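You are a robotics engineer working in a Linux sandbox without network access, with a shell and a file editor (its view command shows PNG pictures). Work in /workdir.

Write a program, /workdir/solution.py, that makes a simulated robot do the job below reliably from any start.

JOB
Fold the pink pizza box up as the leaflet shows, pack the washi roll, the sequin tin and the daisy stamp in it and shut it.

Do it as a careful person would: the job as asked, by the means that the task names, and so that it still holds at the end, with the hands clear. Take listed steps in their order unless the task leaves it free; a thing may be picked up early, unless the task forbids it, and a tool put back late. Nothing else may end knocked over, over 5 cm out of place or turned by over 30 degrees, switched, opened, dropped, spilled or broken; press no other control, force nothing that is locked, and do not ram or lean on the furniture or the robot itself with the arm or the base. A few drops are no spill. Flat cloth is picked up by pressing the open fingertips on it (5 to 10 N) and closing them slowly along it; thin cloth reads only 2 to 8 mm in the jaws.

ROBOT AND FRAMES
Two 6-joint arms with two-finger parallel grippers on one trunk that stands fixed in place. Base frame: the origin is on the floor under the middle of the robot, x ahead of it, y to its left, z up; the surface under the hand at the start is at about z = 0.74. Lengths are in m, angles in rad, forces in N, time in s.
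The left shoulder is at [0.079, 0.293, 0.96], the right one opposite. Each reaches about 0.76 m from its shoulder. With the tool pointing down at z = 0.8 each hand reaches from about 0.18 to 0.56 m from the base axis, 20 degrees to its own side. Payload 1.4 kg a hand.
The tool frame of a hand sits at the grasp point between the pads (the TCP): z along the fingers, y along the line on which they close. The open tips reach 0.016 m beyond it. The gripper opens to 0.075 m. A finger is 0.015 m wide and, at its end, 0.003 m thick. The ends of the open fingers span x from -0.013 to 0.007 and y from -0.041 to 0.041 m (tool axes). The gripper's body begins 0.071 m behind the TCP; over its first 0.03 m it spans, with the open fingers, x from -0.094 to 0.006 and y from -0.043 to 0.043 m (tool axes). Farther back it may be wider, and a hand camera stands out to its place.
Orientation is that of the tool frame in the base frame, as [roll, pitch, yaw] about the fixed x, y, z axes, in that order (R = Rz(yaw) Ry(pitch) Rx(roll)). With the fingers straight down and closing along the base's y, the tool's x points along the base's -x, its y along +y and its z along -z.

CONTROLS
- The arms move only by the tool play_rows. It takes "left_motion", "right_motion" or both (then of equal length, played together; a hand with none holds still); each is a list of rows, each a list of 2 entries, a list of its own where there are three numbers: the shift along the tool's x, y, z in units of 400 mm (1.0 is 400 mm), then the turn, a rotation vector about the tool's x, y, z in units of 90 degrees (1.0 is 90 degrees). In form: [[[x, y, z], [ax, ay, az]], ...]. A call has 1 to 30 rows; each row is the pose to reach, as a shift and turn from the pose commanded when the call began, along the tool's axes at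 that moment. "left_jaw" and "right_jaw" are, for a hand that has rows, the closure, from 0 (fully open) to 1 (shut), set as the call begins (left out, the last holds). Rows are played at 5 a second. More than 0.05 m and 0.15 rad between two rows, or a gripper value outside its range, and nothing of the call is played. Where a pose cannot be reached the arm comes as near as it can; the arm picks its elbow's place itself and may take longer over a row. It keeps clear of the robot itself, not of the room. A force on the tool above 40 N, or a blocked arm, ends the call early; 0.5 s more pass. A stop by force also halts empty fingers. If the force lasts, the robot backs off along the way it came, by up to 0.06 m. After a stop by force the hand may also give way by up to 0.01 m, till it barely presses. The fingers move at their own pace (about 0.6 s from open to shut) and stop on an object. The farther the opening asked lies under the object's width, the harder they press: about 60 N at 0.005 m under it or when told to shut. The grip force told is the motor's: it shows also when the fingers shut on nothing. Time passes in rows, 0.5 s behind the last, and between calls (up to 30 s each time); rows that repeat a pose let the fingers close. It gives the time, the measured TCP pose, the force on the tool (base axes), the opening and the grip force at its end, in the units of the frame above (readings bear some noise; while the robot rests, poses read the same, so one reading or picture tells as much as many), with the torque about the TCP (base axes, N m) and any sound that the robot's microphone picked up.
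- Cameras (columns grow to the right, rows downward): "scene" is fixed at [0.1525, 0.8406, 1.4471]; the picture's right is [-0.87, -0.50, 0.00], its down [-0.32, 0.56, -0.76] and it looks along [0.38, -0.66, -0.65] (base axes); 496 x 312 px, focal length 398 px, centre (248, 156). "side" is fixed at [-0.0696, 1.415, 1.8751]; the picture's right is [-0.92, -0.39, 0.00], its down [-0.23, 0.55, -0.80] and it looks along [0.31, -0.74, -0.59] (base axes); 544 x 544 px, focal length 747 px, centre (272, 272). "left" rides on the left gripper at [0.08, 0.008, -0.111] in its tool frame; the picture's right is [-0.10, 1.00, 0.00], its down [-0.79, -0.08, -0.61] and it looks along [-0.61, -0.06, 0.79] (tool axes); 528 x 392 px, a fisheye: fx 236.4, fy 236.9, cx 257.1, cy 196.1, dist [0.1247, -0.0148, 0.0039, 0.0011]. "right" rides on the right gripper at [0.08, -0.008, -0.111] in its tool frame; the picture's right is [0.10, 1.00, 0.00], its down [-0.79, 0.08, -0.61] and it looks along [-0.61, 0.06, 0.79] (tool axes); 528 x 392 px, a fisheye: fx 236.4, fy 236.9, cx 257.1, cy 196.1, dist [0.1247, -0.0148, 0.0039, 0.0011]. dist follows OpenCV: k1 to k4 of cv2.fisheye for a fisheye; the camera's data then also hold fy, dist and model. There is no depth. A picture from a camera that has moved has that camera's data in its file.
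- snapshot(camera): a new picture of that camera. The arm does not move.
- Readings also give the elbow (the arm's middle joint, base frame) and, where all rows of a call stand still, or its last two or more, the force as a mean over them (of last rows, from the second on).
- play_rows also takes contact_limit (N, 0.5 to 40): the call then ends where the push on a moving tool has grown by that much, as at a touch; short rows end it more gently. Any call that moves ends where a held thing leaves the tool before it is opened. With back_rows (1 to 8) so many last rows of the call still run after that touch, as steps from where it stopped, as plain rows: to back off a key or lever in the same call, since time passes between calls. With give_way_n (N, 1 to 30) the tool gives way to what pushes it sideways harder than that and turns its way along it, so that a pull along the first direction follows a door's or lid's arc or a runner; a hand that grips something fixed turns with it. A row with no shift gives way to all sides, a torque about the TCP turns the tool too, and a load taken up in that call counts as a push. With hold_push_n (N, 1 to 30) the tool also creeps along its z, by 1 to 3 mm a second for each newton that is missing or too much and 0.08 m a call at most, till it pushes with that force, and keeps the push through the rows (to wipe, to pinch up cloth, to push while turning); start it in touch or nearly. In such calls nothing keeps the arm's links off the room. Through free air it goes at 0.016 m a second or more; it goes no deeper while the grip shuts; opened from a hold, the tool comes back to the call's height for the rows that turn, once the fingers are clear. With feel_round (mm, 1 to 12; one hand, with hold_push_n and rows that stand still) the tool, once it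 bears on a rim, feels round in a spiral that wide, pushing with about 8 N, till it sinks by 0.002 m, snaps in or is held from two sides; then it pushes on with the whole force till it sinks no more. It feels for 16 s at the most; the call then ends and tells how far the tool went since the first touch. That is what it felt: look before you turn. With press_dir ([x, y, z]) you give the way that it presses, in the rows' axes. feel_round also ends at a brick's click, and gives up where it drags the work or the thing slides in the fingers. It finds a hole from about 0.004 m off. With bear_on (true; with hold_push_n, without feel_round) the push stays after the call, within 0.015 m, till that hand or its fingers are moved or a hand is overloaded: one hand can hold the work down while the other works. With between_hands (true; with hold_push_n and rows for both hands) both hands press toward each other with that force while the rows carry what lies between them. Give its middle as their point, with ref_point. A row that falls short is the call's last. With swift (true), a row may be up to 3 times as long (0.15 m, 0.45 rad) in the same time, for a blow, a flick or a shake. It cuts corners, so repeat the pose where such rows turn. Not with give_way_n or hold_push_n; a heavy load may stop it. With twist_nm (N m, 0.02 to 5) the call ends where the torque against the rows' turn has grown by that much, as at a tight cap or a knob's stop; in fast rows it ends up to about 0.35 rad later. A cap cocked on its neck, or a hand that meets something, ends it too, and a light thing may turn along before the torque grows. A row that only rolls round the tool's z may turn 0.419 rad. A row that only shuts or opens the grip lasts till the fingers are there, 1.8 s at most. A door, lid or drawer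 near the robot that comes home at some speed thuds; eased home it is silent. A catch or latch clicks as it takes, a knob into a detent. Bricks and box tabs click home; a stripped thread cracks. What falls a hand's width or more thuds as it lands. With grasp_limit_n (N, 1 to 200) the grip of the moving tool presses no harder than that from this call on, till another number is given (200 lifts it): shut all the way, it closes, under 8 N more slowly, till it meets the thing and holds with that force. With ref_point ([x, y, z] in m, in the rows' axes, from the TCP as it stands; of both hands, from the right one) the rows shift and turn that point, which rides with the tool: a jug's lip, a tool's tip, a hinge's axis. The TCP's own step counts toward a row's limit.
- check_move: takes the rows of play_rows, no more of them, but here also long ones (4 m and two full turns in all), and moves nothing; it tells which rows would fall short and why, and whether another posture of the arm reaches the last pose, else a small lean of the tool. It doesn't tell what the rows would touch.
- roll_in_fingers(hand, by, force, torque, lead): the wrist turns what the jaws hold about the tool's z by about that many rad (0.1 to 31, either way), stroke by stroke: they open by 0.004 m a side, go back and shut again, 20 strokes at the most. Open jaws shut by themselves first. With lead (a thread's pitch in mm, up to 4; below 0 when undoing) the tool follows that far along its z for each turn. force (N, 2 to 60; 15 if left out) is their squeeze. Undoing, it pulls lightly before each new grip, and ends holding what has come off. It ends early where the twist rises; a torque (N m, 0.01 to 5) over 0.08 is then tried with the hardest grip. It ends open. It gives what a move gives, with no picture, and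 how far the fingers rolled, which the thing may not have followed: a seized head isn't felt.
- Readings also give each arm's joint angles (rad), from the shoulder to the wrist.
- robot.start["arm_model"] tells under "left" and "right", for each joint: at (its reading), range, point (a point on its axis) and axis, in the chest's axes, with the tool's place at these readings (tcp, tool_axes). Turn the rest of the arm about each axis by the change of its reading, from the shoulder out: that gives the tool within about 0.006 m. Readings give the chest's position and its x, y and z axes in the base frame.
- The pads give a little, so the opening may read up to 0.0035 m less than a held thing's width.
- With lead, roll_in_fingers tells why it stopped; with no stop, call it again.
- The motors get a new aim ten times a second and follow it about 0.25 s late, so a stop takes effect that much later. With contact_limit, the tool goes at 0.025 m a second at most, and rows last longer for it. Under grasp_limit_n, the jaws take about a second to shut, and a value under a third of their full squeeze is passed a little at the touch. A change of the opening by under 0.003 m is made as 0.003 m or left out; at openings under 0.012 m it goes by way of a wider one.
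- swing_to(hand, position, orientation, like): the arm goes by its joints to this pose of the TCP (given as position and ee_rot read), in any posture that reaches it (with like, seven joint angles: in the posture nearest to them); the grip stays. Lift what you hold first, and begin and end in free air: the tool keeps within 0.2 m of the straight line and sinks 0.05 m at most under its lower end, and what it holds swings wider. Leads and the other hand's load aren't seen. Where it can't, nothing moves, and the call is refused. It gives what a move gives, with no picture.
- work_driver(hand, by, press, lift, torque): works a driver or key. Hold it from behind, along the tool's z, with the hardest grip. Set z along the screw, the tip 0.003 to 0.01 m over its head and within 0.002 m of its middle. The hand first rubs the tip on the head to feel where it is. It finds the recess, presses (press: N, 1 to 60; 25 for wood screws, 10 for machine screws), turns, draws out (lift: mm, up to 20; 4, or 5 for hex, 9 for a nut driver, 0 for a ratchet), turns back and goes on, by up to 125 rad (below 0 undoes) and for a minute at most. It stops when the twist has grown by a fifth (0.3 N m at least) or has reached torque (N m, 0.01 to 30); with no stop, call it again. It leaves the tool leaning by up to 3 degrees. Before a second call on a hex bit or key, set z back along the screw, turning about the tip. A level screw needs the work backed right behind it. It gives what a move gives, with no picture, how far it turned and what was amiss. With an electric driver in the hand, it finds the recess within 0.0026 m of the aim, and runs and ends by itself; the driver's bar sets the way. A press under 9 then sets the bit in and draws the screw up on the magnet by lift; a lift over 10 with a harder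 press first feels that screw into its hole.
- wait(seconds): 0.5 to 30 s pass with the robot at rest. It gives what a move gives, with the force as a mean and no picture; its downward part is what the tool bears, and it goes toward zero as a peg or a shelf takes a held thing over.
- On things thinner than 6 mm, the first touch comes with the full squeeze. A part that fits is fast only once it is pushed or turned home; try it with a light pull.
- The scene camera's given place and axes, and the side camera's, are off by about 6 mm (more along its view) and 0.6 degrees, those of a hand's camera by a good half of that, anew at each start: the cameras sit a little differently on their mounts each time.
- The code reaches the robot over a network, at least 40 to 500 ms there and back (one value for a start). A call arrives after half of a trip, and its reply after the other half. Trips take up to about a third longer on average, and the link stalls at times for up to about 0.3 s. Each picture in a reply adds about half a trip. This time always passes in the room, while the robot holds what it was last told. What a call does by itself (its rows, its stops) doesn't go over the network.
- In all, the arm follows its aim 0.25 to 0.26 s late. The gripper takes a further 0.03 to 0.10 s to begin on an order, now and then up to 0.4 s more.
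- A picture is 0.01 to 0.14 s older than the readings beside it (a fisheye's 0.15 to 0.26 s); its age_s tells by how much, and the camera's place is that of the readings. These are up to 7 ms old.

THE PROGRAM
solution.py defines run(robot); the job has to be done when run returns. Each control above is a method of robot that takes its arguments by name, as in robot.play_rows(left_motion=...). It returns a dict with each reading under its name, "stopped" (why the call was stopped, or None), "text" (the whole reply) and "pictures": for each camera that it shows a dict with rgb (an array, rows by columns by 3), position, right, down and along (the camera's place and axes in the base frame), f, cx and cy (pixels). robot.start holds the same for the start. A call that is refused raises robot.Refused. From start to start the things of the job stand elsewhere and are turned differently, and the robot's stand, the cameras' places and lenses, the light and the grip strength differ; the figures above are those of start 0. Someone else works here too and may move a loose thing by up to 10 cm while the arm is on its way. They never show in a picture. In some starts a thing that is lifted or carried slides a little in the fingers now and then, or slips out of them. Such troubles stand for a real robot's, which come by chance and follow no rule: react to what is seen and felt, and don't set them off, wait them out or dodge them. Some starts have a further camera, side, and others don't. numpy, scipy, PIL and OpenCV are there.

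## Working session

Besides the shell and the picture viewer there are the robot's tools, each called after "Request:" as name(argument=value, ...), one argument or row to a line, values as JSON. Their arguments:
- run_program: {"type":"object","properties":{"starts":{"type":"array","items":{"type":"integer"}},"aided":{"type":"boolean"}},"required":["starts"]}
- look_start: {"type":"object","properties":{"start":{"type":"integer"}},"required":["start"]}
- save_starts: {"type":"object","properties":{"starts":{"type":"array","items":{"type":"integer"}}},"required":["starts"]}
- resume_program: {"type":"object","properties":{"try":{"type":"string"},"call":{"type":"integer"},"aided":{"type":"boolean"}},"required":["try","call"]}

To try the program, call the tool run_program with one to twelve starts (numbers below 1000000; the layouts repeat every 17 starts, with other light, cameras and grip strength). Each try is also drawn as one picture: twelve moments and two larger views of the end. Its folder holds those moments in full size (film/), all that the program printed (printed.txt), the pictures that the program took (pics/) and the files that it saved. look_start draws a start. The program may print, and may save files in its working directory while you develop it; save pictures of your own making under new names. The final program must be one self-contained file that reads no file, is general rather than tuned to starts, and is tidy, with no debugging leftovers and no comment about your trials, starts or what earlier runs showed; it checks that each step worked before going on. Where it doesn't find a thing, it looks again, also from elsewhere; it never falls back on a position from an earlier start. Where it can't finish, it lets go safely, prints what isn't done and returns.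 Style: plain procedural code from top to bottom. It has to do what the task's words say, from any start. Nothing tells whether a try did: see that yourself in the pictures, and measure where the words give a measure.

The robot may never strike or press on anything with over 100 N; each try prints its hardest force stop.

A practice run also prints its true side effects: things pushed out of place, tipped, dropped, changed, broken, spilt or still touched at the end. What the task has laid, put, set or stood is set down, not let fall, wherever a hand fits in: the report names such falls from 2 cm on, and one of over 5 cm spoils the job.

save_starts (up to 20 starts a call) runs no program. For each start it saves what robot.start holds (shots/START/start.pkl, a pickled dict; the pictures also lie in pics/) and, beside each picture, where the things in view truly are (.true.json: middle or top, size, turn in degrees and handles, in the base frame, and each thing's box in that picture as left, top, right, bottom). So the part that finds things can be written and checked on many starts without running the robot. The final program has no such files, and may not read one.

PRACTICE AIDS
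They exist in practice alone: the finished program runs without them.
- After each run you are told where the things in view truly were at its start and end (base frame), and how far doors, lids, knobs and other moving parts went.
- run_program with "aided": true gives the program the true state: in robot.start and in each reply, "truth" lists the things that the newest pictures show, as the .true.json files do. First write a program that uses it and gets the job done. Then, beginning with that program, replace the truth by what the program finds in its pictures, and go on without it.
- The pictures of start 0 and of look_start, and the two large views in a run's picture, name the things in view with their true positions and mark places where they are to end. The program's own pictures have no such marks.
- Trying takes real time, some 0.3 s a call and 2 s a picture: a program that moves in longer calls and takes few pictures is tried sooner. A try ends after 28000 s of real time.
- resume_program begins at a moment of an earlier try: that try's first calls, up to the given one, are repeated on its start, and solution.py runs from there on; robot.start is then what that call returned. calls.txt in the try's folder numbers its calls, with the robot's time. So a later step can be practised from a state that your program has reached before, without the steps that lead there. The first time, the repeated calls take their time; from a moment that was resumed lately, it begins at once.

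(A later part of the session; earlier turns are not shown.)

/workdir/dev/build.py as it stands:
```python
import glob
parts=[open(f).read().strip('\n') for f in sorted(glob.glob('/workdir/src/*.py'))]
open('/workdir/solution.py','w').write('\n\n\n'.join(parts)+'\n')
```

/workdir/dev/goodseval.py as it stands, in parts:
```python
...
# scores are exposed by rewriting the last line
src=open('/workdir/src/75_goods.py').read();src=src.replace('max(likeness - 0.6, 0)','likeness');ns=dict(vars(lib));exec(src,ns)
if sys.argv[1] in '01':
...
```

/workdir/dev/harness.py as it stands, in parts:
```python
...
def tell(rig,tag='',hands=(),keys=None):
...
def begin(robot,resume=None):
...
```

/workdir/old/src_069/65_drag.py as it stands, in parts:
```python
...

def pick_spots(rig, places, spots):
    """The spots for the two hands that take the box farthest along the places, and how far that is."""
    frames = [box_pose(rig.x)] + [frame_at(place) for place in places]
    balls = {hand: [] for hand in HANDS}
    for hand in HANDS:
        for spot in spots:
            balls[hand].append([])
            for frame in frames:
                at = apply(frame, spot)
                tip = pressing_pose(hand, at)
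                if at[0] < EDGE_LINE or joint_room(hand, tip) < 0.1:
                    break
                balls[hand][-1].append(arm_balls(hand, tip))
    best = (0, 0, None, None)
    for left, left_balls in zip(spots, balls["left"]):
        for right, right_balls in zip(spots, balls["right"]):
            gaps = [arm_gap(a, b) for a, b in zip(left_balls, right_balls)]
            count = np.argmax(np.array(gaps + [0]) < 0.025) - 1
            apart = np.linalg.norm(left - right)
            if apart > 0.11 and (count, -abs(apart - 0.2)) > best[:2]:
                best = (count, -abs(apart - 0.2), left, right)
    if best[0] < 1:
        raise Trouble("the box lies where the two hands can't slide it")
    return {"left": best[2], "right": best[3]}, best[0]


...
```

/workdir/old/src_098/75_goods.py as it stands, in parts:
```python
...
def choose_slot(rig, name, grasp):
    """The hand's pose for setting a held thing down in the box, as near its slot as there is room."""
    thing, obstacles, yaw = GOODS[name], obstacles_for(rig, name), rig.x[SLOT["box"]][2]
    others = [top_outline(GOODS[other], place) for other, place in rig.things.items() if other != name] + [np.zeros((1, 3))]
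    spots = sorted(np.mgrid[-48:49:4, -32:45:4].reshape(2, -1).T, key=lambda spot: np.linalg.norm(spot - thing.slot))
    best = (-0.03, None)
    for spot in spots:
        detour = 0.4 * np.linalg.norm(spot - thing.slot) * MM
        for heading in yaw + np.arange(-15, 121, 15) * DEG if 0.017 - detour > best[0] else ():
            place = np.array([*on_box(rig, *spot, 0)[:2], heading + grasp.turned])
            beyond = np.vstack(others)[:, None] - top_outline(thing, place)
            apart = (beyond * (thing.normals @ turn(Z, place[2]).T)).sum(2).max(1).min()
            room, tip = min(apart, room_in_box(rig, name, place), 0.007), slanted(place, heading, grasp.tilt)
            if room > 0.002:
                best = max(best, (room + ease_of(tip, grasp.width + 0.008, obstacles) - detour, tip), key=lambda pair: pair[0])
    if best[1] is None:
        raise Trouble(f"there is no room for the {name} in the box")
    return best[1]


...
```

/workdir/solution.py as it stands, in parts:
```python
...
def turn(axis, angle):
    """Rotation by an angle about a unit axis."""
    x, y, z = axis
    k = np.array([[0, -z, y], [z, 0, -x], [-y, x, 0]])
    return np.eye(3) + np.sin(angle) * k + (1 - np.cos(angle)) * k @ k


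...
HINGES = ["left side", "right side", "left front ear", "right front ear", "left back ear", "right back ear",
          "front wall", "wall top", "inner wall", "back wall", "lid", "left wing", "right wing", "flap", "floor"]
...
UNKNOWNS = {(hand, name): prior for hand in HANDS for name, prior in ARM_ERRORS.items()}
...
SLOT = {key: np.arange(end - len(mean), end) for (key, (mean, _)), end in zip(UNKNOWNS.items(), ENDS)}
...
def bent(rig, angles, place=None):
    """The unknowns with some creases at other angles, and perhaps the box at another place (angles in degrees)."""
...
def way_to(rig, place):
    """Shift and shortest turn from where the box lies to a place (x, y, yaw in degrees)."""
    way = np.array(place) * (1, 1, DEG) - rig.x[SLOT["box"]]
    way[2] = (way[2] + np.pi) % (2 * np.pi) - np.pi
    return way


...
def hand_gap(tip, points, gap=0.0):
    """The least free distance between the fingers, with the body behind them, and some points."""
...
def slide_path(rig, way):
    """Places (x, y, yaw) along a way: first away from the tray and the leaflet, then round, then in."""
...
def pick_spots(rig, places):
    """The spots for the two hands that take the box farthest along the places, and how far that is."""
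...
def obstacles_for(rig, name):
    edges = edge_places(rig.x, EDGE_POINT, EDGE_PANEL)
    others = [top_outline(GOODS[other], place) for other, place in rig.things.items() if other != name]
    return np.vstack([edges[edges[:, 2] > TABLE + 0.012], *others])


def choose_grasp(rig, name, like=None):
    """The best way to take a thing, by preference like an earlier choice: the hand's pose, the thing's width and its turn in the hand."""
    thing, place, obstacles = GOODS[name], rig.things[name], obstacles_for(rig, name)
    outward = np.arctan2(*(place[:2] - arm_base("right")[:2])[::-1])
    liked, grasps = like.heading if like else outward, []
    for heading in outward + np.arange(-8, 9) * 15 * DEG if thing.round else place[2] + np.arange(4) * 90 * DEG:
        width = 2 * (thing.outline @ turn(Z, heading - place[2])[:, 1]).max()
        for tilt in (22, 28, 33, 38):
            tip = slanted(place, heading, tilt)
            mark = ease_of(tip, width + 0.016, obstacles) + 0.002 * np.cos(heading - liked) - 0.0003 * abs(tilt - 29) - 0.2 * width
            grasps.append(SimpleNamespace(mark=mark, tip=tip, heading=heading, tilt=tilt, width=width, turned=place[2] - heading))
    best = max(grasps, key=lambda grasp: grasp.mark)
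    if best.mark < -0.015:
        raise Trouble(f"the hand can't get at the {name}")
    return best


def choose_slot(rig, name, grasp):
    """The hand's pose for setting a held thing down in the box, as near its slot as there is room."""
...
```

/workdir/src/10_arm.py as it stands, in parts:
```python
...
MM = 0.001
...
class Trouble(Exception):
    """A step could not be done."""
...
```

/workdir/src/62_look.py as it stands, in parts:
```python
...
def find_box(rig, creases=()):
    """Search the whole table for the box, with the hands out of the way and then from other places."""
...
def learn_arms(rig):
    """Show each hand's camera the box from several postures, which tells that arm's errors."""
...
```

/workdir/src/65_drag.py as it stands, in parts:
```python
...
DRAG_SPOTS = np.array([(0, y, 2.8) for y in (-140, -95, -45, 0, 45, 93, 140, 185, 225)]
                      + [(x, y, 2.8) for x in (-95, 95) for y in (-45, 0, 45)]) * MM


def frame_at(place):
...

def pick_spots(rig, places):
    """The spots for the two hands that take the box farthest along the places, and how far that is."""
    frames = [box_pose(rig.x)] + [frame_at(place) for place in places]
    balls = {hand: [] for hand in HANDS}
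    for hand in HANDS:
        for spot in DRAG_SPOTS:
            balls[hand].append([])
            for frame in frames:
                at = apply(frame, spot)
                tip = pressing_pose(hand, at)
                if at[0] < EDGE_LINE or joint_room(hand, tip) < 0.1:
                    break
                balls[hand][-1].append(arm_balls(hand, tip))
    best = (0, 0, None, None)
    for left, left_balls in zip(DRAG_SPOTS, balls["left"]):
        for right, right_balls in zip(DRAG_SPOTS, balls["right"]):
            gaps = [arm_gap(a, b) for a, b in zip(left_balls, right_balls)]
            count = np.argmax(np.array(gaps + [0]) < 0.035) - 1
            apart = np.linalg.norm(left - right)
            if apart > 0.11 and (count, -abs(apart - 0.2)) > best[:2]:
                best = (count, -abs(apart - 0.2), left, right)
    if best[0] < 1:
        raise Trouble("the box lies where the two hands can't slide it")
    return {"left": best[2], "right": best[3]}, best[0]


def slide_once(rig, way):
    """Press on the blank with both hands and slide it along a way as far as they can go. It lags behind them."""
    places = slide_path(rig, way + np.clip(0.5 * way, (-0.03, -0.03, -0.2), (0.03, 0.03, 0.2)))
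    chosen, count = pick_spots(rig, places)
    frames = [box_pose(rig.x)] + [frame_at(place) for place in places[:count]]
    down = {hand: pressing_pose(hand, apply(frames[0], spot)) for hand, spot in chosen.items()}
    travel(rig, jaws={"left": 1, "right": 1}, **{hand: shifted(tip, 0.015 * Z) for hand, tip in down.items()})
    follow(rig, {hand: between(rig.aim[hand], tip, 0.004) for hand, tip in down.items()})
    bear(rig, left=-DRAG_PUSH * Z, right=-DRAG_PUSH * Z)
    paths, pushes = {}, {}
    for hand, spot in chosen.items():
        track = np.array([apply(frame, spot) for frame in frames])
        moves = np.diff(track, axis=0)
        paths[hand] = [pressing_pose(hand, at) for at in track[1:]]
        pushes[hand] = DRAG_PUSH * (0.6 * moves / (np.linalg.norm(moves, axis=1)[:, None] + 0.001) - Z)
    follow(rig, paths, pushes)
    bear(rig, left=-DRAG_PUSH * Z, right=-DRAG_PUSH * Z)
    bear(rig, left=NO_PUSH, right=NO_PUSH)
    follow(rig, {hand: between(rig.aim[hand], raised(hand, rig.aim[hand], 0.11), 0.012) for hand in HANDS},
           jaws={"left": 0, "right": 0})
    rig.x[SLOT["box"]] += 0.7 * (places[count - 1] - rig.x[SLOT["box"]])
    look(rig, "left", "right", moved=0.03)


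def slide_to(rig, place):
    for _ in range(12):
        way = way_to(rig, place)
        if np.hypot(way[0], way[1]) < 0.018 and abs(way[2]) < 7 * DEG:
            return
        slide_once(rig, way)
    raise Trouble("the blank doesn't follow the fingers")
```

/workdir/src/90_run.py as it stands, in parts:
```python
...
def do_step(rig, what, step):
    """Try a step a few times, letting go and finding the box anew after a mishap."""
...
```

View /workdir/v/a.png

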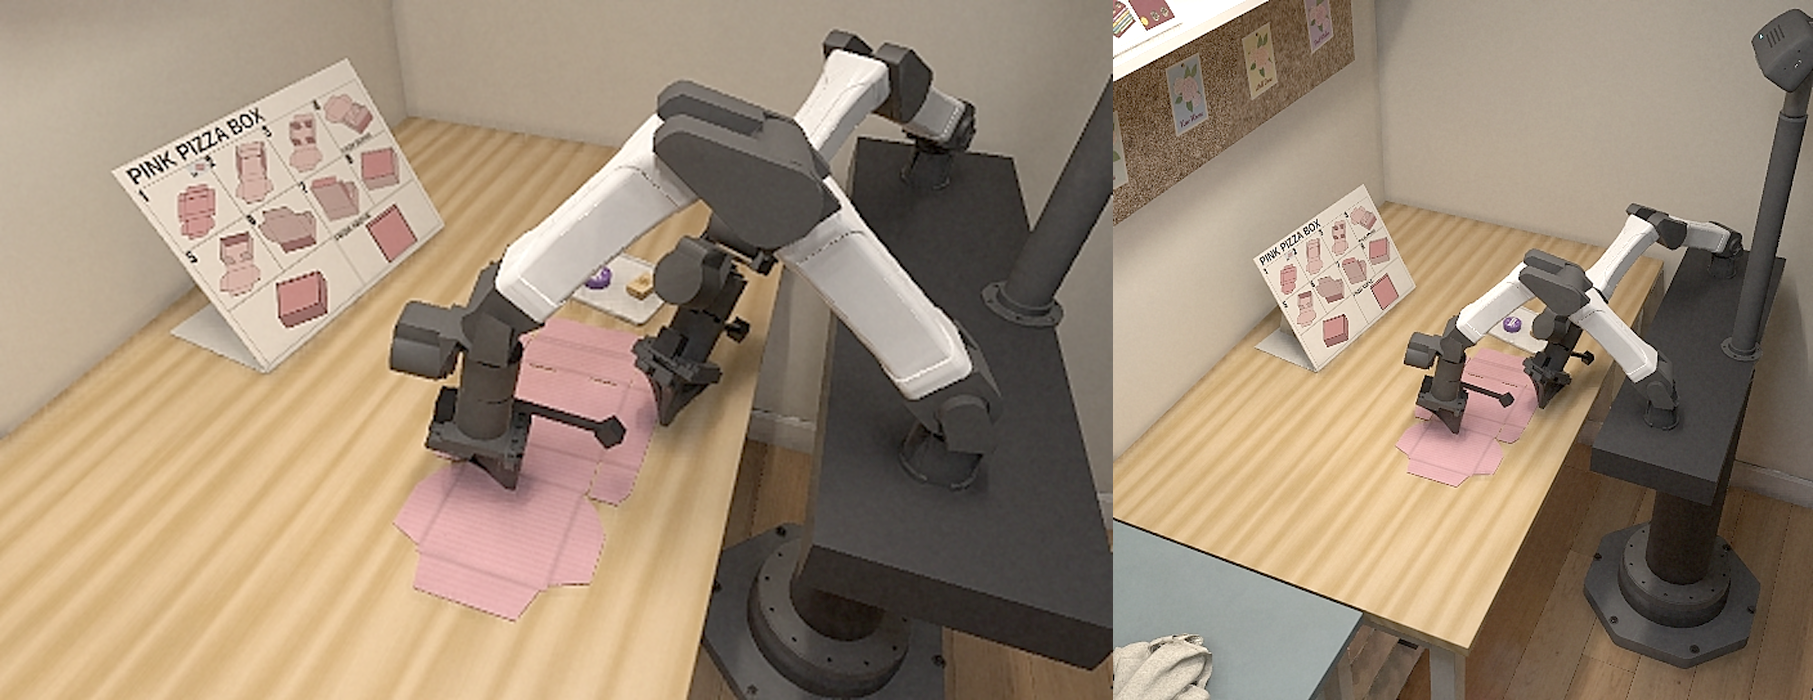

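```bash
cd /workdir && python3 - <<'E'
import cv2,glob,numpy as np
P=sorted(glob.glob('/workdir/runs/100_start5004/pics/*.png'),key=lambda s:int(s.split('/')[-1].split('_')[0]))
print([p.split('/')[-1] for p in P[-36:]])
sel=P[-34:-16]
T=[]
for p in sel:
    im=cv2.imread(p);im=cv2.resize(im[:300,:420],(252,180),interpolation=cv2.INTER_AREA);im=np.clip(im*(110/im.mean()),0,255).astype(np.uint8)
    cv2.putText(im,p.split('/')[-1][:-4],(4,16),0,0.5,(0,255,255),1);T.append(im)
cv2.imwrite('/workdir/v/a.png',np.vstack([np.hstack(T[i:i+6]) for i in range(0,18,6)]))
E
```

```text
['398_left.png', '399_right.png', '405_left.png', '406_right.png', '408_left.png', '409_right.png', '411_right.png', '417_left.png', '418_right.png', '426_left.png', '427_right.png', '429_left.png', '430_right.png', '432_right.png', '438_left.png', '439_right.png', '447_left.png', '448_right.png', '450_left.png', '451_right.png', '453_right.png', '459_left.png', '460_right.png', '468_left.png', '469_right.png', '471_left.png', '472_right.png', '474_right.png', '481_left.png', '482_right.png', '490_left.png', '491_right.png', '500_left.png', '501_right.png', '527_left.png', '528_right.png']
```

View /workdir/v/a.png

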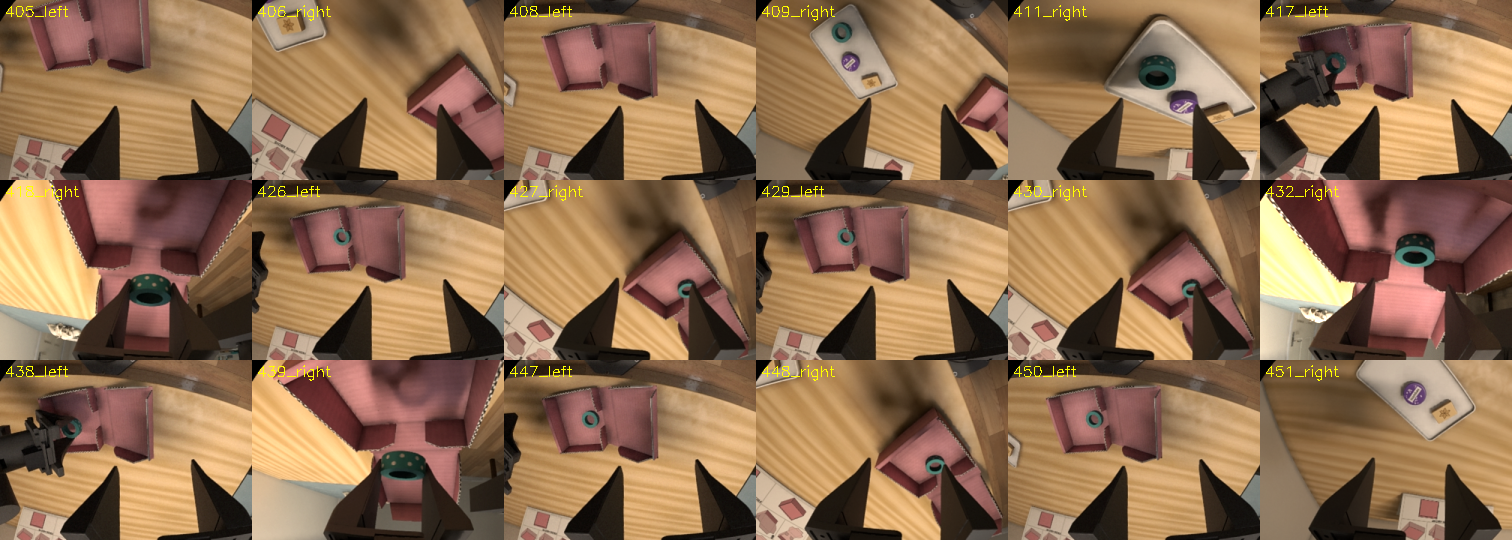

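```bash
cd /workdir && cmp solution.py runs/100_start70/solution.py && nproc && cat > dev/plan_all.py <<'E'
import sys,pickle,glob,importlib.util,numpy as np
from multiprocessing import Pool
from types import SimpleNamespace
spec=importlib.util.spec_from_file_location('S','/workdir/solution.py');S=importlib.util.module_from_spec(spec);sys.dont_write_bytecode=True;spec.loader.exec_module(S)
def rig0():
    r=SimpleNamespace(things={})
    r.x=np.concatenate([m for m,_ in S.UNKNOWNS.values()]).astype(float);return r
def slide(seed):
    g=np.random.default_rng(seed);r=rig0();p=np.array([g.uniform(.25,.55),g.uniform(.04,.32),g.uniform(-180,60)*S.DEG]);r.x[S.SLOT['box']]=p
    for n in range(30):
        way=S.way_to(r,S.SIDES_PLACE)
        if np.hypot(*way[:2])<.018 and abs(way[2])<7*S.DEG: return p,n,''
        try:
            pl=S.slide_path(r,way+np.clip(.5*way,(-.03,-.03,-.2),(.03,.03,.2)));c,k=S.pick_spots(r,pl)
        except S.Trouble as t: return p,n,'stuck at %s'%np.round(r.x[S.SLOT['box']]/[1,1,S.DEG],2)
        r.x[S.SLOT['box']]+=.7*(pl[k-1]-r.x[S.SLOT['box']])
    return p,30,'no end at %s'%np.round(r.x[S.SLOT['box']]/[1,1,S.DEG],2)
def goods(seed):
    g=np.random.default_rng(seed);r=rig0()
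    r.x=S.bent(r,{**dict.fromkeys(S.HINGES[:9],90),'back wall':35,'left wing':88,'right wing':90,'flap':64},S.PACK_PLACE)
    c=np.array([g.uniform(.29,.63),g.uniform(-.28,-.04)]);a=g.uniform(-np.pi,np.pi);R=S.turn(S.Z,a)[:2,:2]
    for n,o,t in(('washi roll',(-.012,-.072),0),('sequin tin',(.012,0),12),('daisy stamp',(-.008,.073),-8)): r.things[n]=np.array([*(c+R@o),a+t*S.DEG])
    for n in S.GOODS:
        at=r.things[n].copy()
        try:
            gr=S.choose_grasp(r,n);tip=S.choose_slot(r,n,gr)
        except S.Trouble as t: return at,str(t)
        r.things[n]=np.array([*tip[:2,3],np.arctan2(tip[1,2],tip[0,2])+gr.turned])
    return at,''
if __name__=='__main__':
    with Pool(4) as P:
        A=P.map(slide,range(120));print('slides',np.bincount([a[1] for a in A]))
        for p,n,m in A:
            if m: print(np.round(p/[1,1,S.DEG],2),n,m)
        B=P.map(goods,range(160));print('goods fails',sum(bool(b[1]) for b in B))
        for p,m in B:
            if m: print(np.round(p/[1,1,S.DEG],2),m)
E
OMP_NUM_THREADS=1 timeout 560 python3 dev/plan_all.py
```

```text
2
slides [ 1  6 31 30 30 17  5]
[ 0.28  0.11 12.31] 4 stuck at [ 0.28  0.25 10.27]
[ 0.28  0.28 11.68] 2 stuck at [0.29 0.27 5.69]
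goods fails 11
[ 2.200e-01 -6.000e-02 -9.261e+01] the hand can't get at the washi roll
[  0.23  -0.13 -60.79] the hand can't get at the washi roll
[ 6.5000e-01 -8.0000e-02 -1.0939e+02] the hand can't get at the daisy stamp
[ 7.0000e-01 -8.0000e-02 -1.0963e+02] the hand can't get at the daisy stamp
[  0.64  -0.08 -22.63] the hand can't get at the daisy stamp
[   0.68   -0.32 -143.8 ] the hand can't get at the daisy stamp
[ 6.800e-01 -3.000e-02 -8.808e+01] the hand can't get at the daisy stamp
[ 6.9000e-01 -8.0000e-02  1.1485e+02] the hand can't get at the washi roll
[  0.67  -0.1  -58.09] the hand can't get at the daisy stamp
[ 0.23 -0.22 45.22] the hand can't get at the daisy stamp
[ 2.200e-01 -8.000e-02  9.445e+01] the hand can't get at the daisy stamp
```

```bash
cd /workdir && mkdir -p /tmp/t && python3 - <<'E'
s=open('/workdir/solution.py').read()
s=s.replace("for tilt in (22, 28, 33, 38):","for tilt in (8, 15, 22, 28, 33, 38, 44, 50):")
s=s.replace("    if best.mark < -0.015:","    if best.mark < -0.025:")
open('/tmp/t/s.py','w').write(s)
E
cat > /tmp/t/g.py <<'E'
import sys,importlib.util,numpy as np
sys.dont_write_bytecode=True
from types import SimpleNamespace
def load(p):
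    spec=importlib.util.spec_from_file_location('S',p);S=importlib.util.module_from_spec(spec);spec.loader.exec_module(S);return S
S0,S1=load('/workdir/solution.py'),load('/tmp/t/s.py')
def goods(S,seed):
    g=np.random.default_rng(seed);r=SimpleNamespace(things={},x=np.concatenate([m for m,_ in S.UNKNOWNS.values()]).astype(float))
    r.x=S.bent(r,{**dict.fromkeys(S.HINGES[:9],90),'back wall':35,'left wing':88,'right wing':90,'flap':64},S.PACK_PLACE)
    c=np.array([g.uniform(.29,.63),g.uniform(-.28,-.04)]);a=g.uniform(-np.pi,np.pi);R=S.turn(S.Z,a)[:2,:2];out=[]
    for n,o,t in(('washi roll',(-.012,-.072),0),('sequin tin',(.012,0),12),('daisy stamp',(-.008,.073),-8)): r.things[n]=np.array([*(c+R@o),a+t*S.DEG])
    for n in S.GOODS:
        at=r.things[n].copy()
        try:
            gr=S.choose_grasp(r,n);tip=S.choose_slot(r,n,gr)
        except S.Trouble as t: return out+[(n[0],*np.round(at[:2],2).tolist(),str(t)[:14])]
        out.append((n[0],*np.round(at[:2],2).tolist(),gr.tilt,round(gr.width*1e3),round(gr.mark*1e3),round(S.hand_gap(tip,S.obstacles_for(r,n),gr.width+.008)*1e3)))
        r.things[n]=np.array([*tip[:2,3],np.arctan2(tip[1,2],tip[0,2])+gr.turned])
    return out
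for seed in range(160):
    a,b=goods(S0,seed),goods(S1,seed)
    if a!=b or len(a[-1])==4: print(seed,[x for x in a if x not in b],'->',[x for x in b if x not in a or len(x)==4])
E
OMP_NUM_THREADS=1 timeout 560 python3 /tmp/t/g.py | cut -c1-220
```

```text
34 [('w', 0.22, -0.06, "the hand can't")] -> [('w', 0.22, -0.06, 44, 44, -3, 16), ('s', 0.29, -0.08, 28, 46, 2, 7), ('d', 0.36, -0.07, 28, 32, 4, 8)]
53 [('w', 0.23, -0.13, "the hand can't")] -> [('w', 0.23, -0.13, 44, 44, -3, 16), ('s', 0.3, -0.12, 28, 46, 2, 7), ('d', 0.35, -0.06, 28, 32, 4, 9)]
55 [('d', 0.65, -0.08, "the hand can't")] -> [('d', 0.65, -0.08, 50, 32, -3, 3)]
82 [] -> [('d', 0.7, -0.08, "the hand can't")]
93 [('d', 0.64, -0.08, "the hand can't")] -> [('d', 0.64, -0.08, 44, 32, -1, 6)]
106 [('d', 0.68, -0.32, "the hand can't")] -> [('d', 0.68, -0.32, 44, 32, 0, 5)]
118 [('d', 0.68, -0.03, "the hand can't")] -> [('d', 0.68, -0.03, 50, 48, -5, 3)]
119 [('w', 0.69, -0.08, "the hand can't")] -> [('w', 0.69, -0.08, 44, 44, -3, 16), ('s', 0.61, -0.09, 28, 46, 2, 7), ('d', 0.55, -0.14, 28, 48, 2, 9)]
133 [('d', 0.67, -0.1, "the hand can't")] -> [('d', 0.67, -0.1, 44, 48, -3, 6)]
142 [] -> [('d', 0.23, -0.22, "the hand can't")]
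150 [] -> [('d', 0.22, -0.08, "the hand can't")]
```

```bash
cd /workdir && rm -rf old/src_100 && cp -r src old/src_100 && python3 - <<'E'
def sub(p,a,b):
    s=open(p).read();assert s.count(a)==1,(p,a);open(p,'w').write(s.replace(a,b))
sub('src/75_goods.py',"for tilt in (22, 28, 33, 38):","for tilt in (22, 28, 33, 38, 44):")
p='src/65_drag.py'
sub(p,"for y in (-45, 0, 45)]) * MM\n","for y in (-45, 0, 45)]) * MM\nWING_SPOTS = np.array([(-85, 195, 2.8), (85, 195, 2.8)]) * MM\n")
sub(p,'''def pick_spots(rig, places):
    """The spots for the two hands that take the box farthest along the places, and how far that is."""''','''def pick_spots(rig, places, spots):
    """The spots for the two hands that take the box farthest along the places, and how far that is (0 if none do)."""''')
sub(p,"        for spot in DRAG_SPOTS:","        for spot in spots:")
sub(p,'zip(DRAG_SPOTS, balls["left"])','zip(spots, balls["left"])')
sub(p,'zip(DRAG_SPOTS, balls["right"])','zip(spots, balls["right"])')
sub(p,'''    if best[0] < 1:
        raise Trouble("the box lies where the two hands can't slide it")
''','')
sub(p,'''    chosen, count = pick_spots(rig, places)
''','''    chosen, count = pick_spots(rig, places, DRAG_SPOTS)
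    if not count:
        chosen, count = pick_spots(rig, places, np.vstack([DRAG_SPOTS, WING_SPOTS]))
    if not count:
        raise Trouble("the box lies where the two hands can't slide it")
''')
sub('dev/plan_all.py',"c,k=S.pick_spots(r,pl)\n","c,k=S.pick_spots(r,pl,S.DRAG_SPOTS)\n            if not k: c,k=S.pick_spots(r,pl,np.vstack([S.DRAG_SPOTS,S.WING_SPOTS]));print('spare',seed,np.round(r.x[S.SLOT['box']]/[1,1,S.DEG],2).tolist(),k,c if k else '')\n            if not k: raise S.Trouble()\n")
E
python3 dev/build.py && sed -i 's/g.uniform(.25,.55),g.uniform(.04,.32),g.uniform(-180,60)/g.uniform(.25,.34) if seed%2 else g.uniform(.5,.58),g.uniform(.02,.34),g.uniform(-190,60)/; s/range(120)/range(200)/; s/Pool(4)/Pool(2)/' dev/plan_all.py && OMP_NUM_THREADS=1 timeout 570 python3 dev/plan_all.py | cut -c1-200; cat dev/use.py
```

```text
spare 3 [0.26, 0.1, 10.32] 18 {'left': array([0.085 , 0.195 , 0.0028]), 'right': array([0.095 , 0.    , 0.0028])}
spare 3 [0.26, 0.2, 6.41] 18 {'left': array([0.085 , 0.195 , 0.0028]), 'right': array([0.095 , 0.    , 0.0028])}
spare 8 [0.53, 0.34, -110.32] 0 
spare 12 [0.52, 0.32, -142.67] 18 {'left': array([0.    , 0.    , 0.0028]), 'right': array([0.085 , 0.195 , 0.0028])}
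spare 76 [0.56, 0.34, -19.4] 0 
spare 81 [0.29, 0.09, 38.01] 0 
spare 82 [0.58, 0.29, -135.58] 0 
spare 84 [0.56, 0.31, -2.68] 0 
spare 91 [0.28, 0.3, 9.1] 18 {'left': array([0.085 , 0.195 , 0.0028]), 'right': array([ 0.095 , -0.045 ,  0.0028])}
spare 127 [0.26, 0.09, -115.17] 18 {'left': array([-0.095 ,  0.045 ,  0.0028]), 'right': array([0.085 , 0.195 , 0.0028])}
spare 129 [0.28, 0.09, 34.53] 0 
spare 194 [0.57, 0.3, -124.29] 0 
spare 195 [0.25, 0.05, 5.92] 18 {'left': array([0.085 , 0.195 , 0.0028]), 'right': array([0.095 , 0.    , 0.0028])}
spare 195 [0.25, 0.15, 5.92] 18 {'left': array([0.085 , 0.195 , 0.0028]), 'right': array([0.095 , 0.    , 0.0028])}
spare 195 [0.27, 0.22, -5.7] 18 {'left': array([0.085 , 0.195 , 0.0028]), 'right': array([0.095 , 0.    , 0.0028])}
spare 28 [0.57, 0.3, 1.43] 0 
spare 65 [0.25, 0.19, -96.29] 14 {'left': array([-0.085 ,  0.195 ,  0.0028]), 'right': array([0.085 , 0.195 , 0.0028])}
spare 71 [0.27, 0.19, 0.25] 18 {'left': array([0.085 , 0.195 , 0.0028]), 'right': array([0.095 , 0.    , 0.0028])}
spare 118 [0.57, 0.32, -120.61] 0 
spare 165 [0.29, 0.2, 2.72] 18 {'left': array([0.085 , 0.195 , 0.0028]), 'right': array([0.095 , 0.    , 0.0028])}
spare 170 [0.56, 0.33, 24.79] 0 
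spare 174 [0.57, 0.29, 40.66] 0 
slides [11 10 36 43 51 31 17  1]
[   0.53    0.34 -110.32] 0 stuck at [   0.53    0.34 -110.32]
[0.57 0.3  1.43] 0 stuck at [0.57 0.3  1.43]
[  0.56   0.34 -19.4 ] 0 stuck at [  0.56   0.34 -19.4 ]
[ 0.29  0.09 38.01] 0 stuck at [ 0.29  0.09 38.01]
[   0.58    0.29 -135.58] 0 stuck at [   0.58    0.29 -135.58]
[ 0.56  0.31 -2.68] 0 stuck at [ 0.56  0.31 -2.68]
[   0.57    0.32 -120.61] 0 stuck at [   0.57    0.32 -120.61]
[ 0.28  0.09 34.53] 0 stuck at [ 0.28  0.09 34.53]
[ 0.56  0.33 24.79] 0 stuck at [ 0.56  0.33 24.79]
[ 0.57  0.29 40.66] 0 stuck at [ 0.57  0.29 40.66]
[   0.57    0.3  -124.29] 0 stuck at [   0.57    0.3  -124.29]
goods fails 4
[ 7.0000e-01 -8.0000e-02 -1.0963e+02] the hand can't get at the daisy stamp
[ 6.800e-01 -3.000e-02 -8.808e+01] the hand can't get at the daisy stamp
[ 0.23 -0.22 45.22] the hand can't get at the daisy stamp
[ 2.200e-01 -8.000e-02  9.445e+01] the hand can't get at the daisy stamp
import sys,glob,pickle,os
# use.py [RUN STEP] [stop=N]
a=[x for x in sys.argv[1:] if '=' not in x];stop=[int(x[5:]) for x in sys.argv[1:] if x.startswith('stop=')]
res=None
if a:
    d=os.path.basename(glob.glob(f'/workdir/runs/{a[0]}*')[0]);res=(d,int(a[1]))
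    print(d,pickle.load(open(f'/workdir/runs/{d}/mark_%02d.pkl'%res[1],'rb'))['n'])
open('/workdir/solution.py','w').write(f"import sys; sys.path.insert(0,'/workdir/dev')\nfrom full import dev_run\ndef run(robot):\n    dev_run(robot,{res},{','.join(x for x in sys.argv[1:] if '=' in x)})\n")
```

```bash
cd /workdir && cat dev/lib.py dev/full.py | cut -c1-180; python3 - <<'E'
import pickle
for r in ('098_start54','098_start56'): print(r,pickle.load(open(f'/workdir/runs/{r}/mark_13.pkl','rb'))['n'])
E
cat > solution.py <<'E'
import sys; sys.path.insert(0,'/workdir/dev')
from harness import *
def run(robot):
    rig=begin(robot)
    find_box(rig);learn_arms(rig);tell(rig,'start')
    plain=lib.pick_spots
    def spy(rig,places,spots):
        c,k=plain(rig,places,spots);tell(rig,'spots %d -> %d %s'%(len(spots),k,k and [np.round(v[:2]*1e3).tolist() for v in c.values()]));return c,k
    lib.slide_once.__globals__['pick_spots']=spy
    try: slide_to(rig,(0.275,0.25,10))
    except Trouble as t: print('setting up:',t)
    tell(rig,'placed')
    print(do_step(rig,'fold the left side up',fold_left_side));tell(rig,'end')
E
```

```text
import glob
for _f in sorted(glob.glob('/workdir/src/*.py')): exec(compile(open(_f).read(),_f,'exec'))
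np.set_printoptions(precision=4,suppress=True,linewidth=200)
def save(n,im): cv2.imwrite('/workdir/v/'+n+'.png',im[...,::-1])
class Fake:
    def __init__(s,start): s.start=start;s.pics=start['pictures']
    def snapshot(s,camera): return {'pictures':s.pics}
def overlay(rig,shot,s=1,x=None,full=False):
    x=rig.x if x is None else x
    im=cv2.resize(shot.picture['rgb'],None,fx=s,fy=s,interpolation=cv2.INTER_CUBIC)
    px=silhouette(x,shot)[2]
    if full: px=project(shot.picture,apply(inverse(camera_pose(x,shot)),edge_places(x,EDGE_POINT,EDGE_PANEL)))
    for u,v in (px+0.5)*s:
        if 1<=u<im.shape[1]-1 and 1<=v<im.shape[0]-1: im[int(v),int(u)]=(0,0,255);im[int(v)-(s>1),int(u)]=(0,0,255)
    return im
def truth_box(T):
    b=[t for t in T if t['name']=='pink pizza box']
    return np.array([*b[0]['centre'][:2],b[0]['yaw']*DEG]) if b else None
import sys,pickle,glob,inspect,io,contextlib,traceback
import lib
from harness import *
import harness
class Spy2(Spy):
    def __getattr__(s,name):
        def f(**kw):
            s.n+=1
            fr=sys._getframe(1);st=[]
            while fr:
                if '/src/' in fr.f_code.co_filename: st.append((fr.f_code.co_name,fr.f_lineno))
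                fr=fr.f_back
            e=dict(n=s.n,name=name,kw=kw,stack=st[::-1],rig=packrig(s.rig) if s.rig else None,r={})
            s.log.append(e)
            try: r=getattr(s.r,name)(**kw)
            except s.Refused as x:
                e['refused']=str(x);raise
            if 'truth' in r: s.truth=r['truth']
            s.t=r.get('time',s.t)
            odd=[k+': '+str(r[k])[:150] for k in r if not k.startswith(('left_','right_','chest','left joints','right joints')) and k not in ('time','text','pictures','truth','take
            if odd: print('   [%d]'%s.n,odd)
            e['r']={k:v for k,v in r.items() if k!='text'}
            return r
        return f
harness.Spy=Spy2
_fit=lib.fit_box;_all=lib.fit_all;SH=[];CUR=[]
def fit_box(rig,shot):
    r=_fit(rig,shot);CUR.append(shot.camera[0]+'%02d'%min(99,r*100));return r
def fit_all(rig,shots,creases,search=None):
    r=_all(rig,shots,creases,search);SH.append(''.join(CUR)+('' if r else '!'));CUR.clear();return r
lib.fit_box=fit_box;lib.fit_all=fit_all
def dev_run(robot,resume=None,stop=None,tries=None):
    if tries: lib.TRIES=tries
    open('src.py','w').write('\n\n'.join(open(f).read() for f in sorted(glob.glob('/workdir/src/*.py'))))
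    out=open('trace.txt','w')
    rig=None
    with contextlib.redirect_stdout(out):
        rig=begin(robot,resume and (resume[0],'%02d'%resume[1]))
        res='all steps done'
        try:
            for k,(what,step) in enumerate(lib.STEPS):
                if resume and k<=resume[1]: continue
                ok=lib.do_step(rig,what,step)
                tell(rig,f'#{k} {what}:');print('      fits',' '.join(SH));SH.clear()
                d=packrig(rig);d['n']=rig.robot.n;pickle.dump(d,open('mark_%02d.pkl'%k,'wb'))
                if not ok:
                    res='FAILED '+what;lib.withdraw(rig);break
                if stop is not None and k>=stop: break
        except Exception:
            res='CRASH '+traceback.format_exc()[-600:];print(res)
        finally: finish(rig)
    out.close()
    print(res,'| retries:',sum(l.startswith('Tried') for l in open('trace.txt')))
098_start54 349
098_start56 368
```

Request:
run_program(
  starts=[72],
  aided=true,
)

```text
start 72: the program ran to its end; ended at 307 s after 147 calls; force stops 0; side effects: none; picture: runs/102_start72/film.png
truly, at the start (base frame, m): pink pizza box middle [0.273, 0.241, 0.741], turned -45.0 degrees; washi roll middle [0.293, -0.051, 0.752], turned -103.0 degrees; pink pizza box inside top [0.274, 0.243, 0.743], turned -45.0 degrees; sequin tin middle [0.357, -0.091, 0.752], turned -91.0 degrees; daisy stamp middle [0.432, -0.088, 0.753], turned -111.0 degrees; pink pizza box back wall middle [0.339, 0.307, 0.741], turned to -0.0 degrees (shut 90.0, open 0.0); pink pizza box right side middle [0.344, 0.17, 0.741], turned to -0.0 degrees (shut 90.0, open 0.0); pink pizza box left side middle [0.202, 0.313, 0.741], turned to -0.0 degrees (shut 90.0, open 0.0);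 pink pizza box right back ear middle [0.41, 0.236, 0.741], turned to 0.0 degrees (shut 90.0, open 0.0); pink pizza box left back ear middle [0.268, 0.378, 0.741], turned to 0.0 degrees (shut 90.0, open 0.0); pink pizza box front wall middle [0.207, 0.176, 0.741], turned to -0.0 degrees (shut 90.0, open 0.0); pink pizza box lid middle [0.401, 0.37, 0.741], turned to 0.0 degrees (shut 90.0, open 0.0); pink pizza box wall top middle [0.188, 0.156, 0.741], turned to -0.0 degrees (shut 90.0, open 0.0); pink pizza box right front ear middle [0.277, 0.103, 0.741], turned to -0.0 degrees (shut 90.0, open 0.0); pink pizza box left front ear middle [0.135, 0.245, 0.741], turned to -0.0 degrees (shut 90.0, open 0.0); pink pizza box right lid wing middle [0.467, 0.308, 0.741], turned to 0.0 degrees (shut 90.0, open 0.0)
truly, at the end (base frame, m): pink pizza box middle [0.345, 0.21, 0.741], turned -84.0 degrees; washi roll middle [0.293, -0.051, 0.752], turned -103.0 degrees; pink pizza box inside top [0.347, 0.21, 0.743], turned -84.0 degrees; sequin tin middle [0.357, -0.091, 0.752], turned -91.0 degrees; daisy stamp middle [0.432, -0.088, 0.753], turned -111.0 degrees; pink pizza box left side middle [0.336, 0.288, 0.766], turned to 84.3 degrees (shut 90.0, open 0.0); pink pizza box right side middle [0.356, 0.11, 0.742], turned to 1.2 degrees (shut 90.0, open 0.0); pink pizza box left back ear middle [0.428, 0.299, 0.765], turned to -1.1 degrees (shut 90.0, open 0.0); pink pizza box right front ear middle [0.262, 0.1, 0.742], turned to 0.4 degrees (shut 90.0, open 0.0); pink pizza box left front ear middle [0.242, 0.278, 0.765], turned to -1.1 degrees (shut 90.0, open 0.0); goods tray middle [0.36, -0.079, 0.746], turned -103.0 degrees; pink pizza box right back ear middle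 [0.448, 0.12, 0.742], turned to 1.0 degrees (shut 90.0, open 0.0); pink pizza box back wall middle [0.438, 0.22, 0.742], turned to 0.0 degrees (shut 90.0, open 0.0); pink pizza box front wall middle [0.252, 0.2, 0.742], turned to 0.0 degrees (shut 90.0, open 0.0); pink pizza box wall top middle [0.225, 0.197, 0.742], turned to 0.0 degrees (shut 90.0, open 0.0); pink pizza box left lid wing middle [0.518, 0.32, 0.742], turned to 0.3 degrees (shut 90.0, open 0.0)
truly, parts that move: pink pizza box back wall turns from 90 (shut) to 0 (open) degrees: -0 at the start, -0.1 to 1.9 on the way, 0 at the end; pink pizza box right side turns from 90 (shut) to 0 (open) degrees: -0 at the start, -0 to 6.4 on the way, 1.2 at the end; pink pizza box left side turns from 90 (shut) to 0 (open) degrees: -0 at the start, -0 to 141.9 on the way, 84.3 at the end; pink pizza box right back ear turns from 90 (shut) to 0 (open) degrees: 0 at the start, 0 to 1.1 on the way, 1 at the end; pink pizza box left back ear turns from 90 (shut) to 0 (open) degrees: 0 at the start, -11.8 to 0.2 on the way, -1.1 at the end; pink pizza box front wall turns from 90 (shut) to 0 (open) degrees: -0 at the start, -0 to 1 on the way, 0 at the end; pink pizza box lid turns from 90 (shut) to 0 (open) degrees: 0 at the start, -0.1 to 0.3 on the way, -0.1 at the end; pink pizza box wall top turns from 90 (shut) to 0 (open) degrees: -0 at the start, -0 to -0 on the way, 0 at the end
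[25 63s] start  box 273,241,-45 est-2+1-0
[25 63s] spots 15 -> 12 [[0.0, 225.0], [95.0, 45.0]]  box 273,241,-45 est-2+1-0
[36 81s] spots 15 -> 4 [[0.0, 225.0], [95.0, 45.0]]  box 285,254,-20 est-2+2+0
[47 100s] spots 15 -> 2 [[0.0, 225.0], [95.0, 0.0]]  box 283,257,-12 est-3+1-0
[58 119s] spots 15 -> 1 [[0.0, 185.0], [95.0, 0.0]]  box 288,253,-8 est-2+2-0
[69 134s] spots 15 -> 0 0  box 288,254,-7 est-3+2+0
[69 134s] spots 17 -> 7 [[85.0, 195.0], [95.0, 0.0]]  box 288,254,-7 est-3+2+0
[80 152s] placed  box 284,259,6 est-2+2+0
[80 152s] spots 15 -> 0 0  box 284,259,6 est-2+2+0
[80 152s] spots 17 -> 18 [[85.0, 195.0], [95.0, 0.0]]  box 284,259,6 est-2+2+0
[91 172s] spots 15 -> 18 [[0.0, 140.0], [95.0, -45.0]]  box 313,218,-18 est-2+2+0
[102 194s] spots 15 -> 18 [[0.0, 225.0], [95.0, 45.0]]  box 327,215,-44 est-2+1+1
[113 214s] spots 15 -> 12 [[-95.0, 0.0], [95.0, 45.0]] Rbe=1 box 346,197,-72 est-1+2+0
True
[147 306s] end Ls=84 Rs=1 Lfe=-1 Lbe=-1 Rbe=1 box 345,210,-84 est-2+1+0
```

```bash
cd /workdir && ls src dev old runs | head -150 && cat dev/build.py && diff -r old/src_100 src
```

```text
dev:
__pycache__
arm.py
bare.py
blank.npy
body.py
build.py
cal1.pkl
cal1.py
cal2.py
cal3.py
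cam.py
core.py
cover.py
crops.py
daisy.py
daisy0.pkl
daisy1.pkl
daisyrep.py
dbg1.py
eargap.py
ears.py
ends.py
false.py
fitmeet.py
fitmeet2.py
fr1.py
fr2.py
full.py
ge0.pkl
ge1.pkl
goods.pkl
goodsdata.py
goodseval.py
goodsview.py
grip1.py
gripcheck.py
harness.py
last.py
lg.py
lib.py
margins.py
meet.py
meetdata.pkl
meets.py
mkmargins.py
mkpairs.py
model.py
mont.py
moved.py
ord.py
outline.py
pairs.pkl
pairs_info.pkl
pairs_info0.pkl
plan_all.py
probe_meet.py
reach.py
refit.py
relook.py
remark.py
rollstat.py
t1.py
t2.py
t3.py
tabstat.py
tips0.py
tmpl.npy
tmpl.py
top1.py
tr.py
use.py

old:
solution_090.py
solution_099.py
src_069
src_079
src_093
src_096
src_098
src_100

runs:
002_start0
003_start0
004_start16
004_start8
005_start16
006_start4
007_start8
008_start8
009_start8
010_start8
011_start8
012_start8
013_start8
014_start8
015_start8
016_start8
017_start12
017_start14
018_start14
019_start14
020_start14
021_start14
022_start14
023_start14
024_start14
025_start14
026_start14
027_start14
028_start14
029_start14
030_start14
031_start14
032_start14
033_start14
034_start14
035_start14
036_start14
037_start14
038_start14
039_start14
040_start14
041_start14
042_start14
043_start14
044_start14
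045_start14
046_start14
047_start14
048_start14
049_start14
050_start14
051_start14
052_start14
053_start14
054_start14
055_start14
056_start14
057_start14
058_start14
059_start14
060_start14
061_start14
062_start14
063_start14
064_start14
065_start14
import glob
parts=[open(f).read().strip('\n') for f in sorted(glob.glob('/workdir/src/*.py'))]
open('/workdir/solution.py','w').write('\n\n\n'.join(parts)+'\n')
diff -r old/src_100/65_drag.py src/65_drag.py
6a7
> WING_SPOTS = np.array([(-85, 195, 2.8), (85, 195, 2.8)]) * MM
28,29c29,30
< def pick_spots(rig, places):
<     """The spots for the two hands that take the box farthest along the places, and how far that is."""
---
> def pick_spots(rig, places, spots):
>     """The spots for the two hands that take the box farthest along the places, and how far that is (0 if none do)."""
33c34
<         for spot in DRAG_SPOTS:
---
>         for spot in spots:
42,43c43,44
<     for left, left_balls in zip(DRAG_SPOTS, balls["left"]):
<         for right, right_balls in zip(DRAG_SPOTS, balls["right"]):
---
>     for left, left_balls in zip(spots, balls["left"]):
>         for right, right_balls in zip(spots, balls["right"]):
49,50d49
<     if best[0] < 1:
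<         raise Trouble("the box lies where the two hands can't slide it")
57c56,60
<     chosen, count = pick_spots(rig, places)
---
>     chosen, count = pick_spots(rig, places, DRAG_SPOTS)
>     if not count:
>         chosen, count = pick_spots(rig, places, np.vstack([DRAG_SPOTS, WING_SPOTS]))
>     if not count:
>         raise Trouble("the box lies where the two hands can't slide it")
diff -r old/src_100/75_goods.py src/75_goods.py
180c180
<         for tilt in (22, 28, 33, 38):
---
>         for tilt in (22, 28, 33, 38, 44):
```

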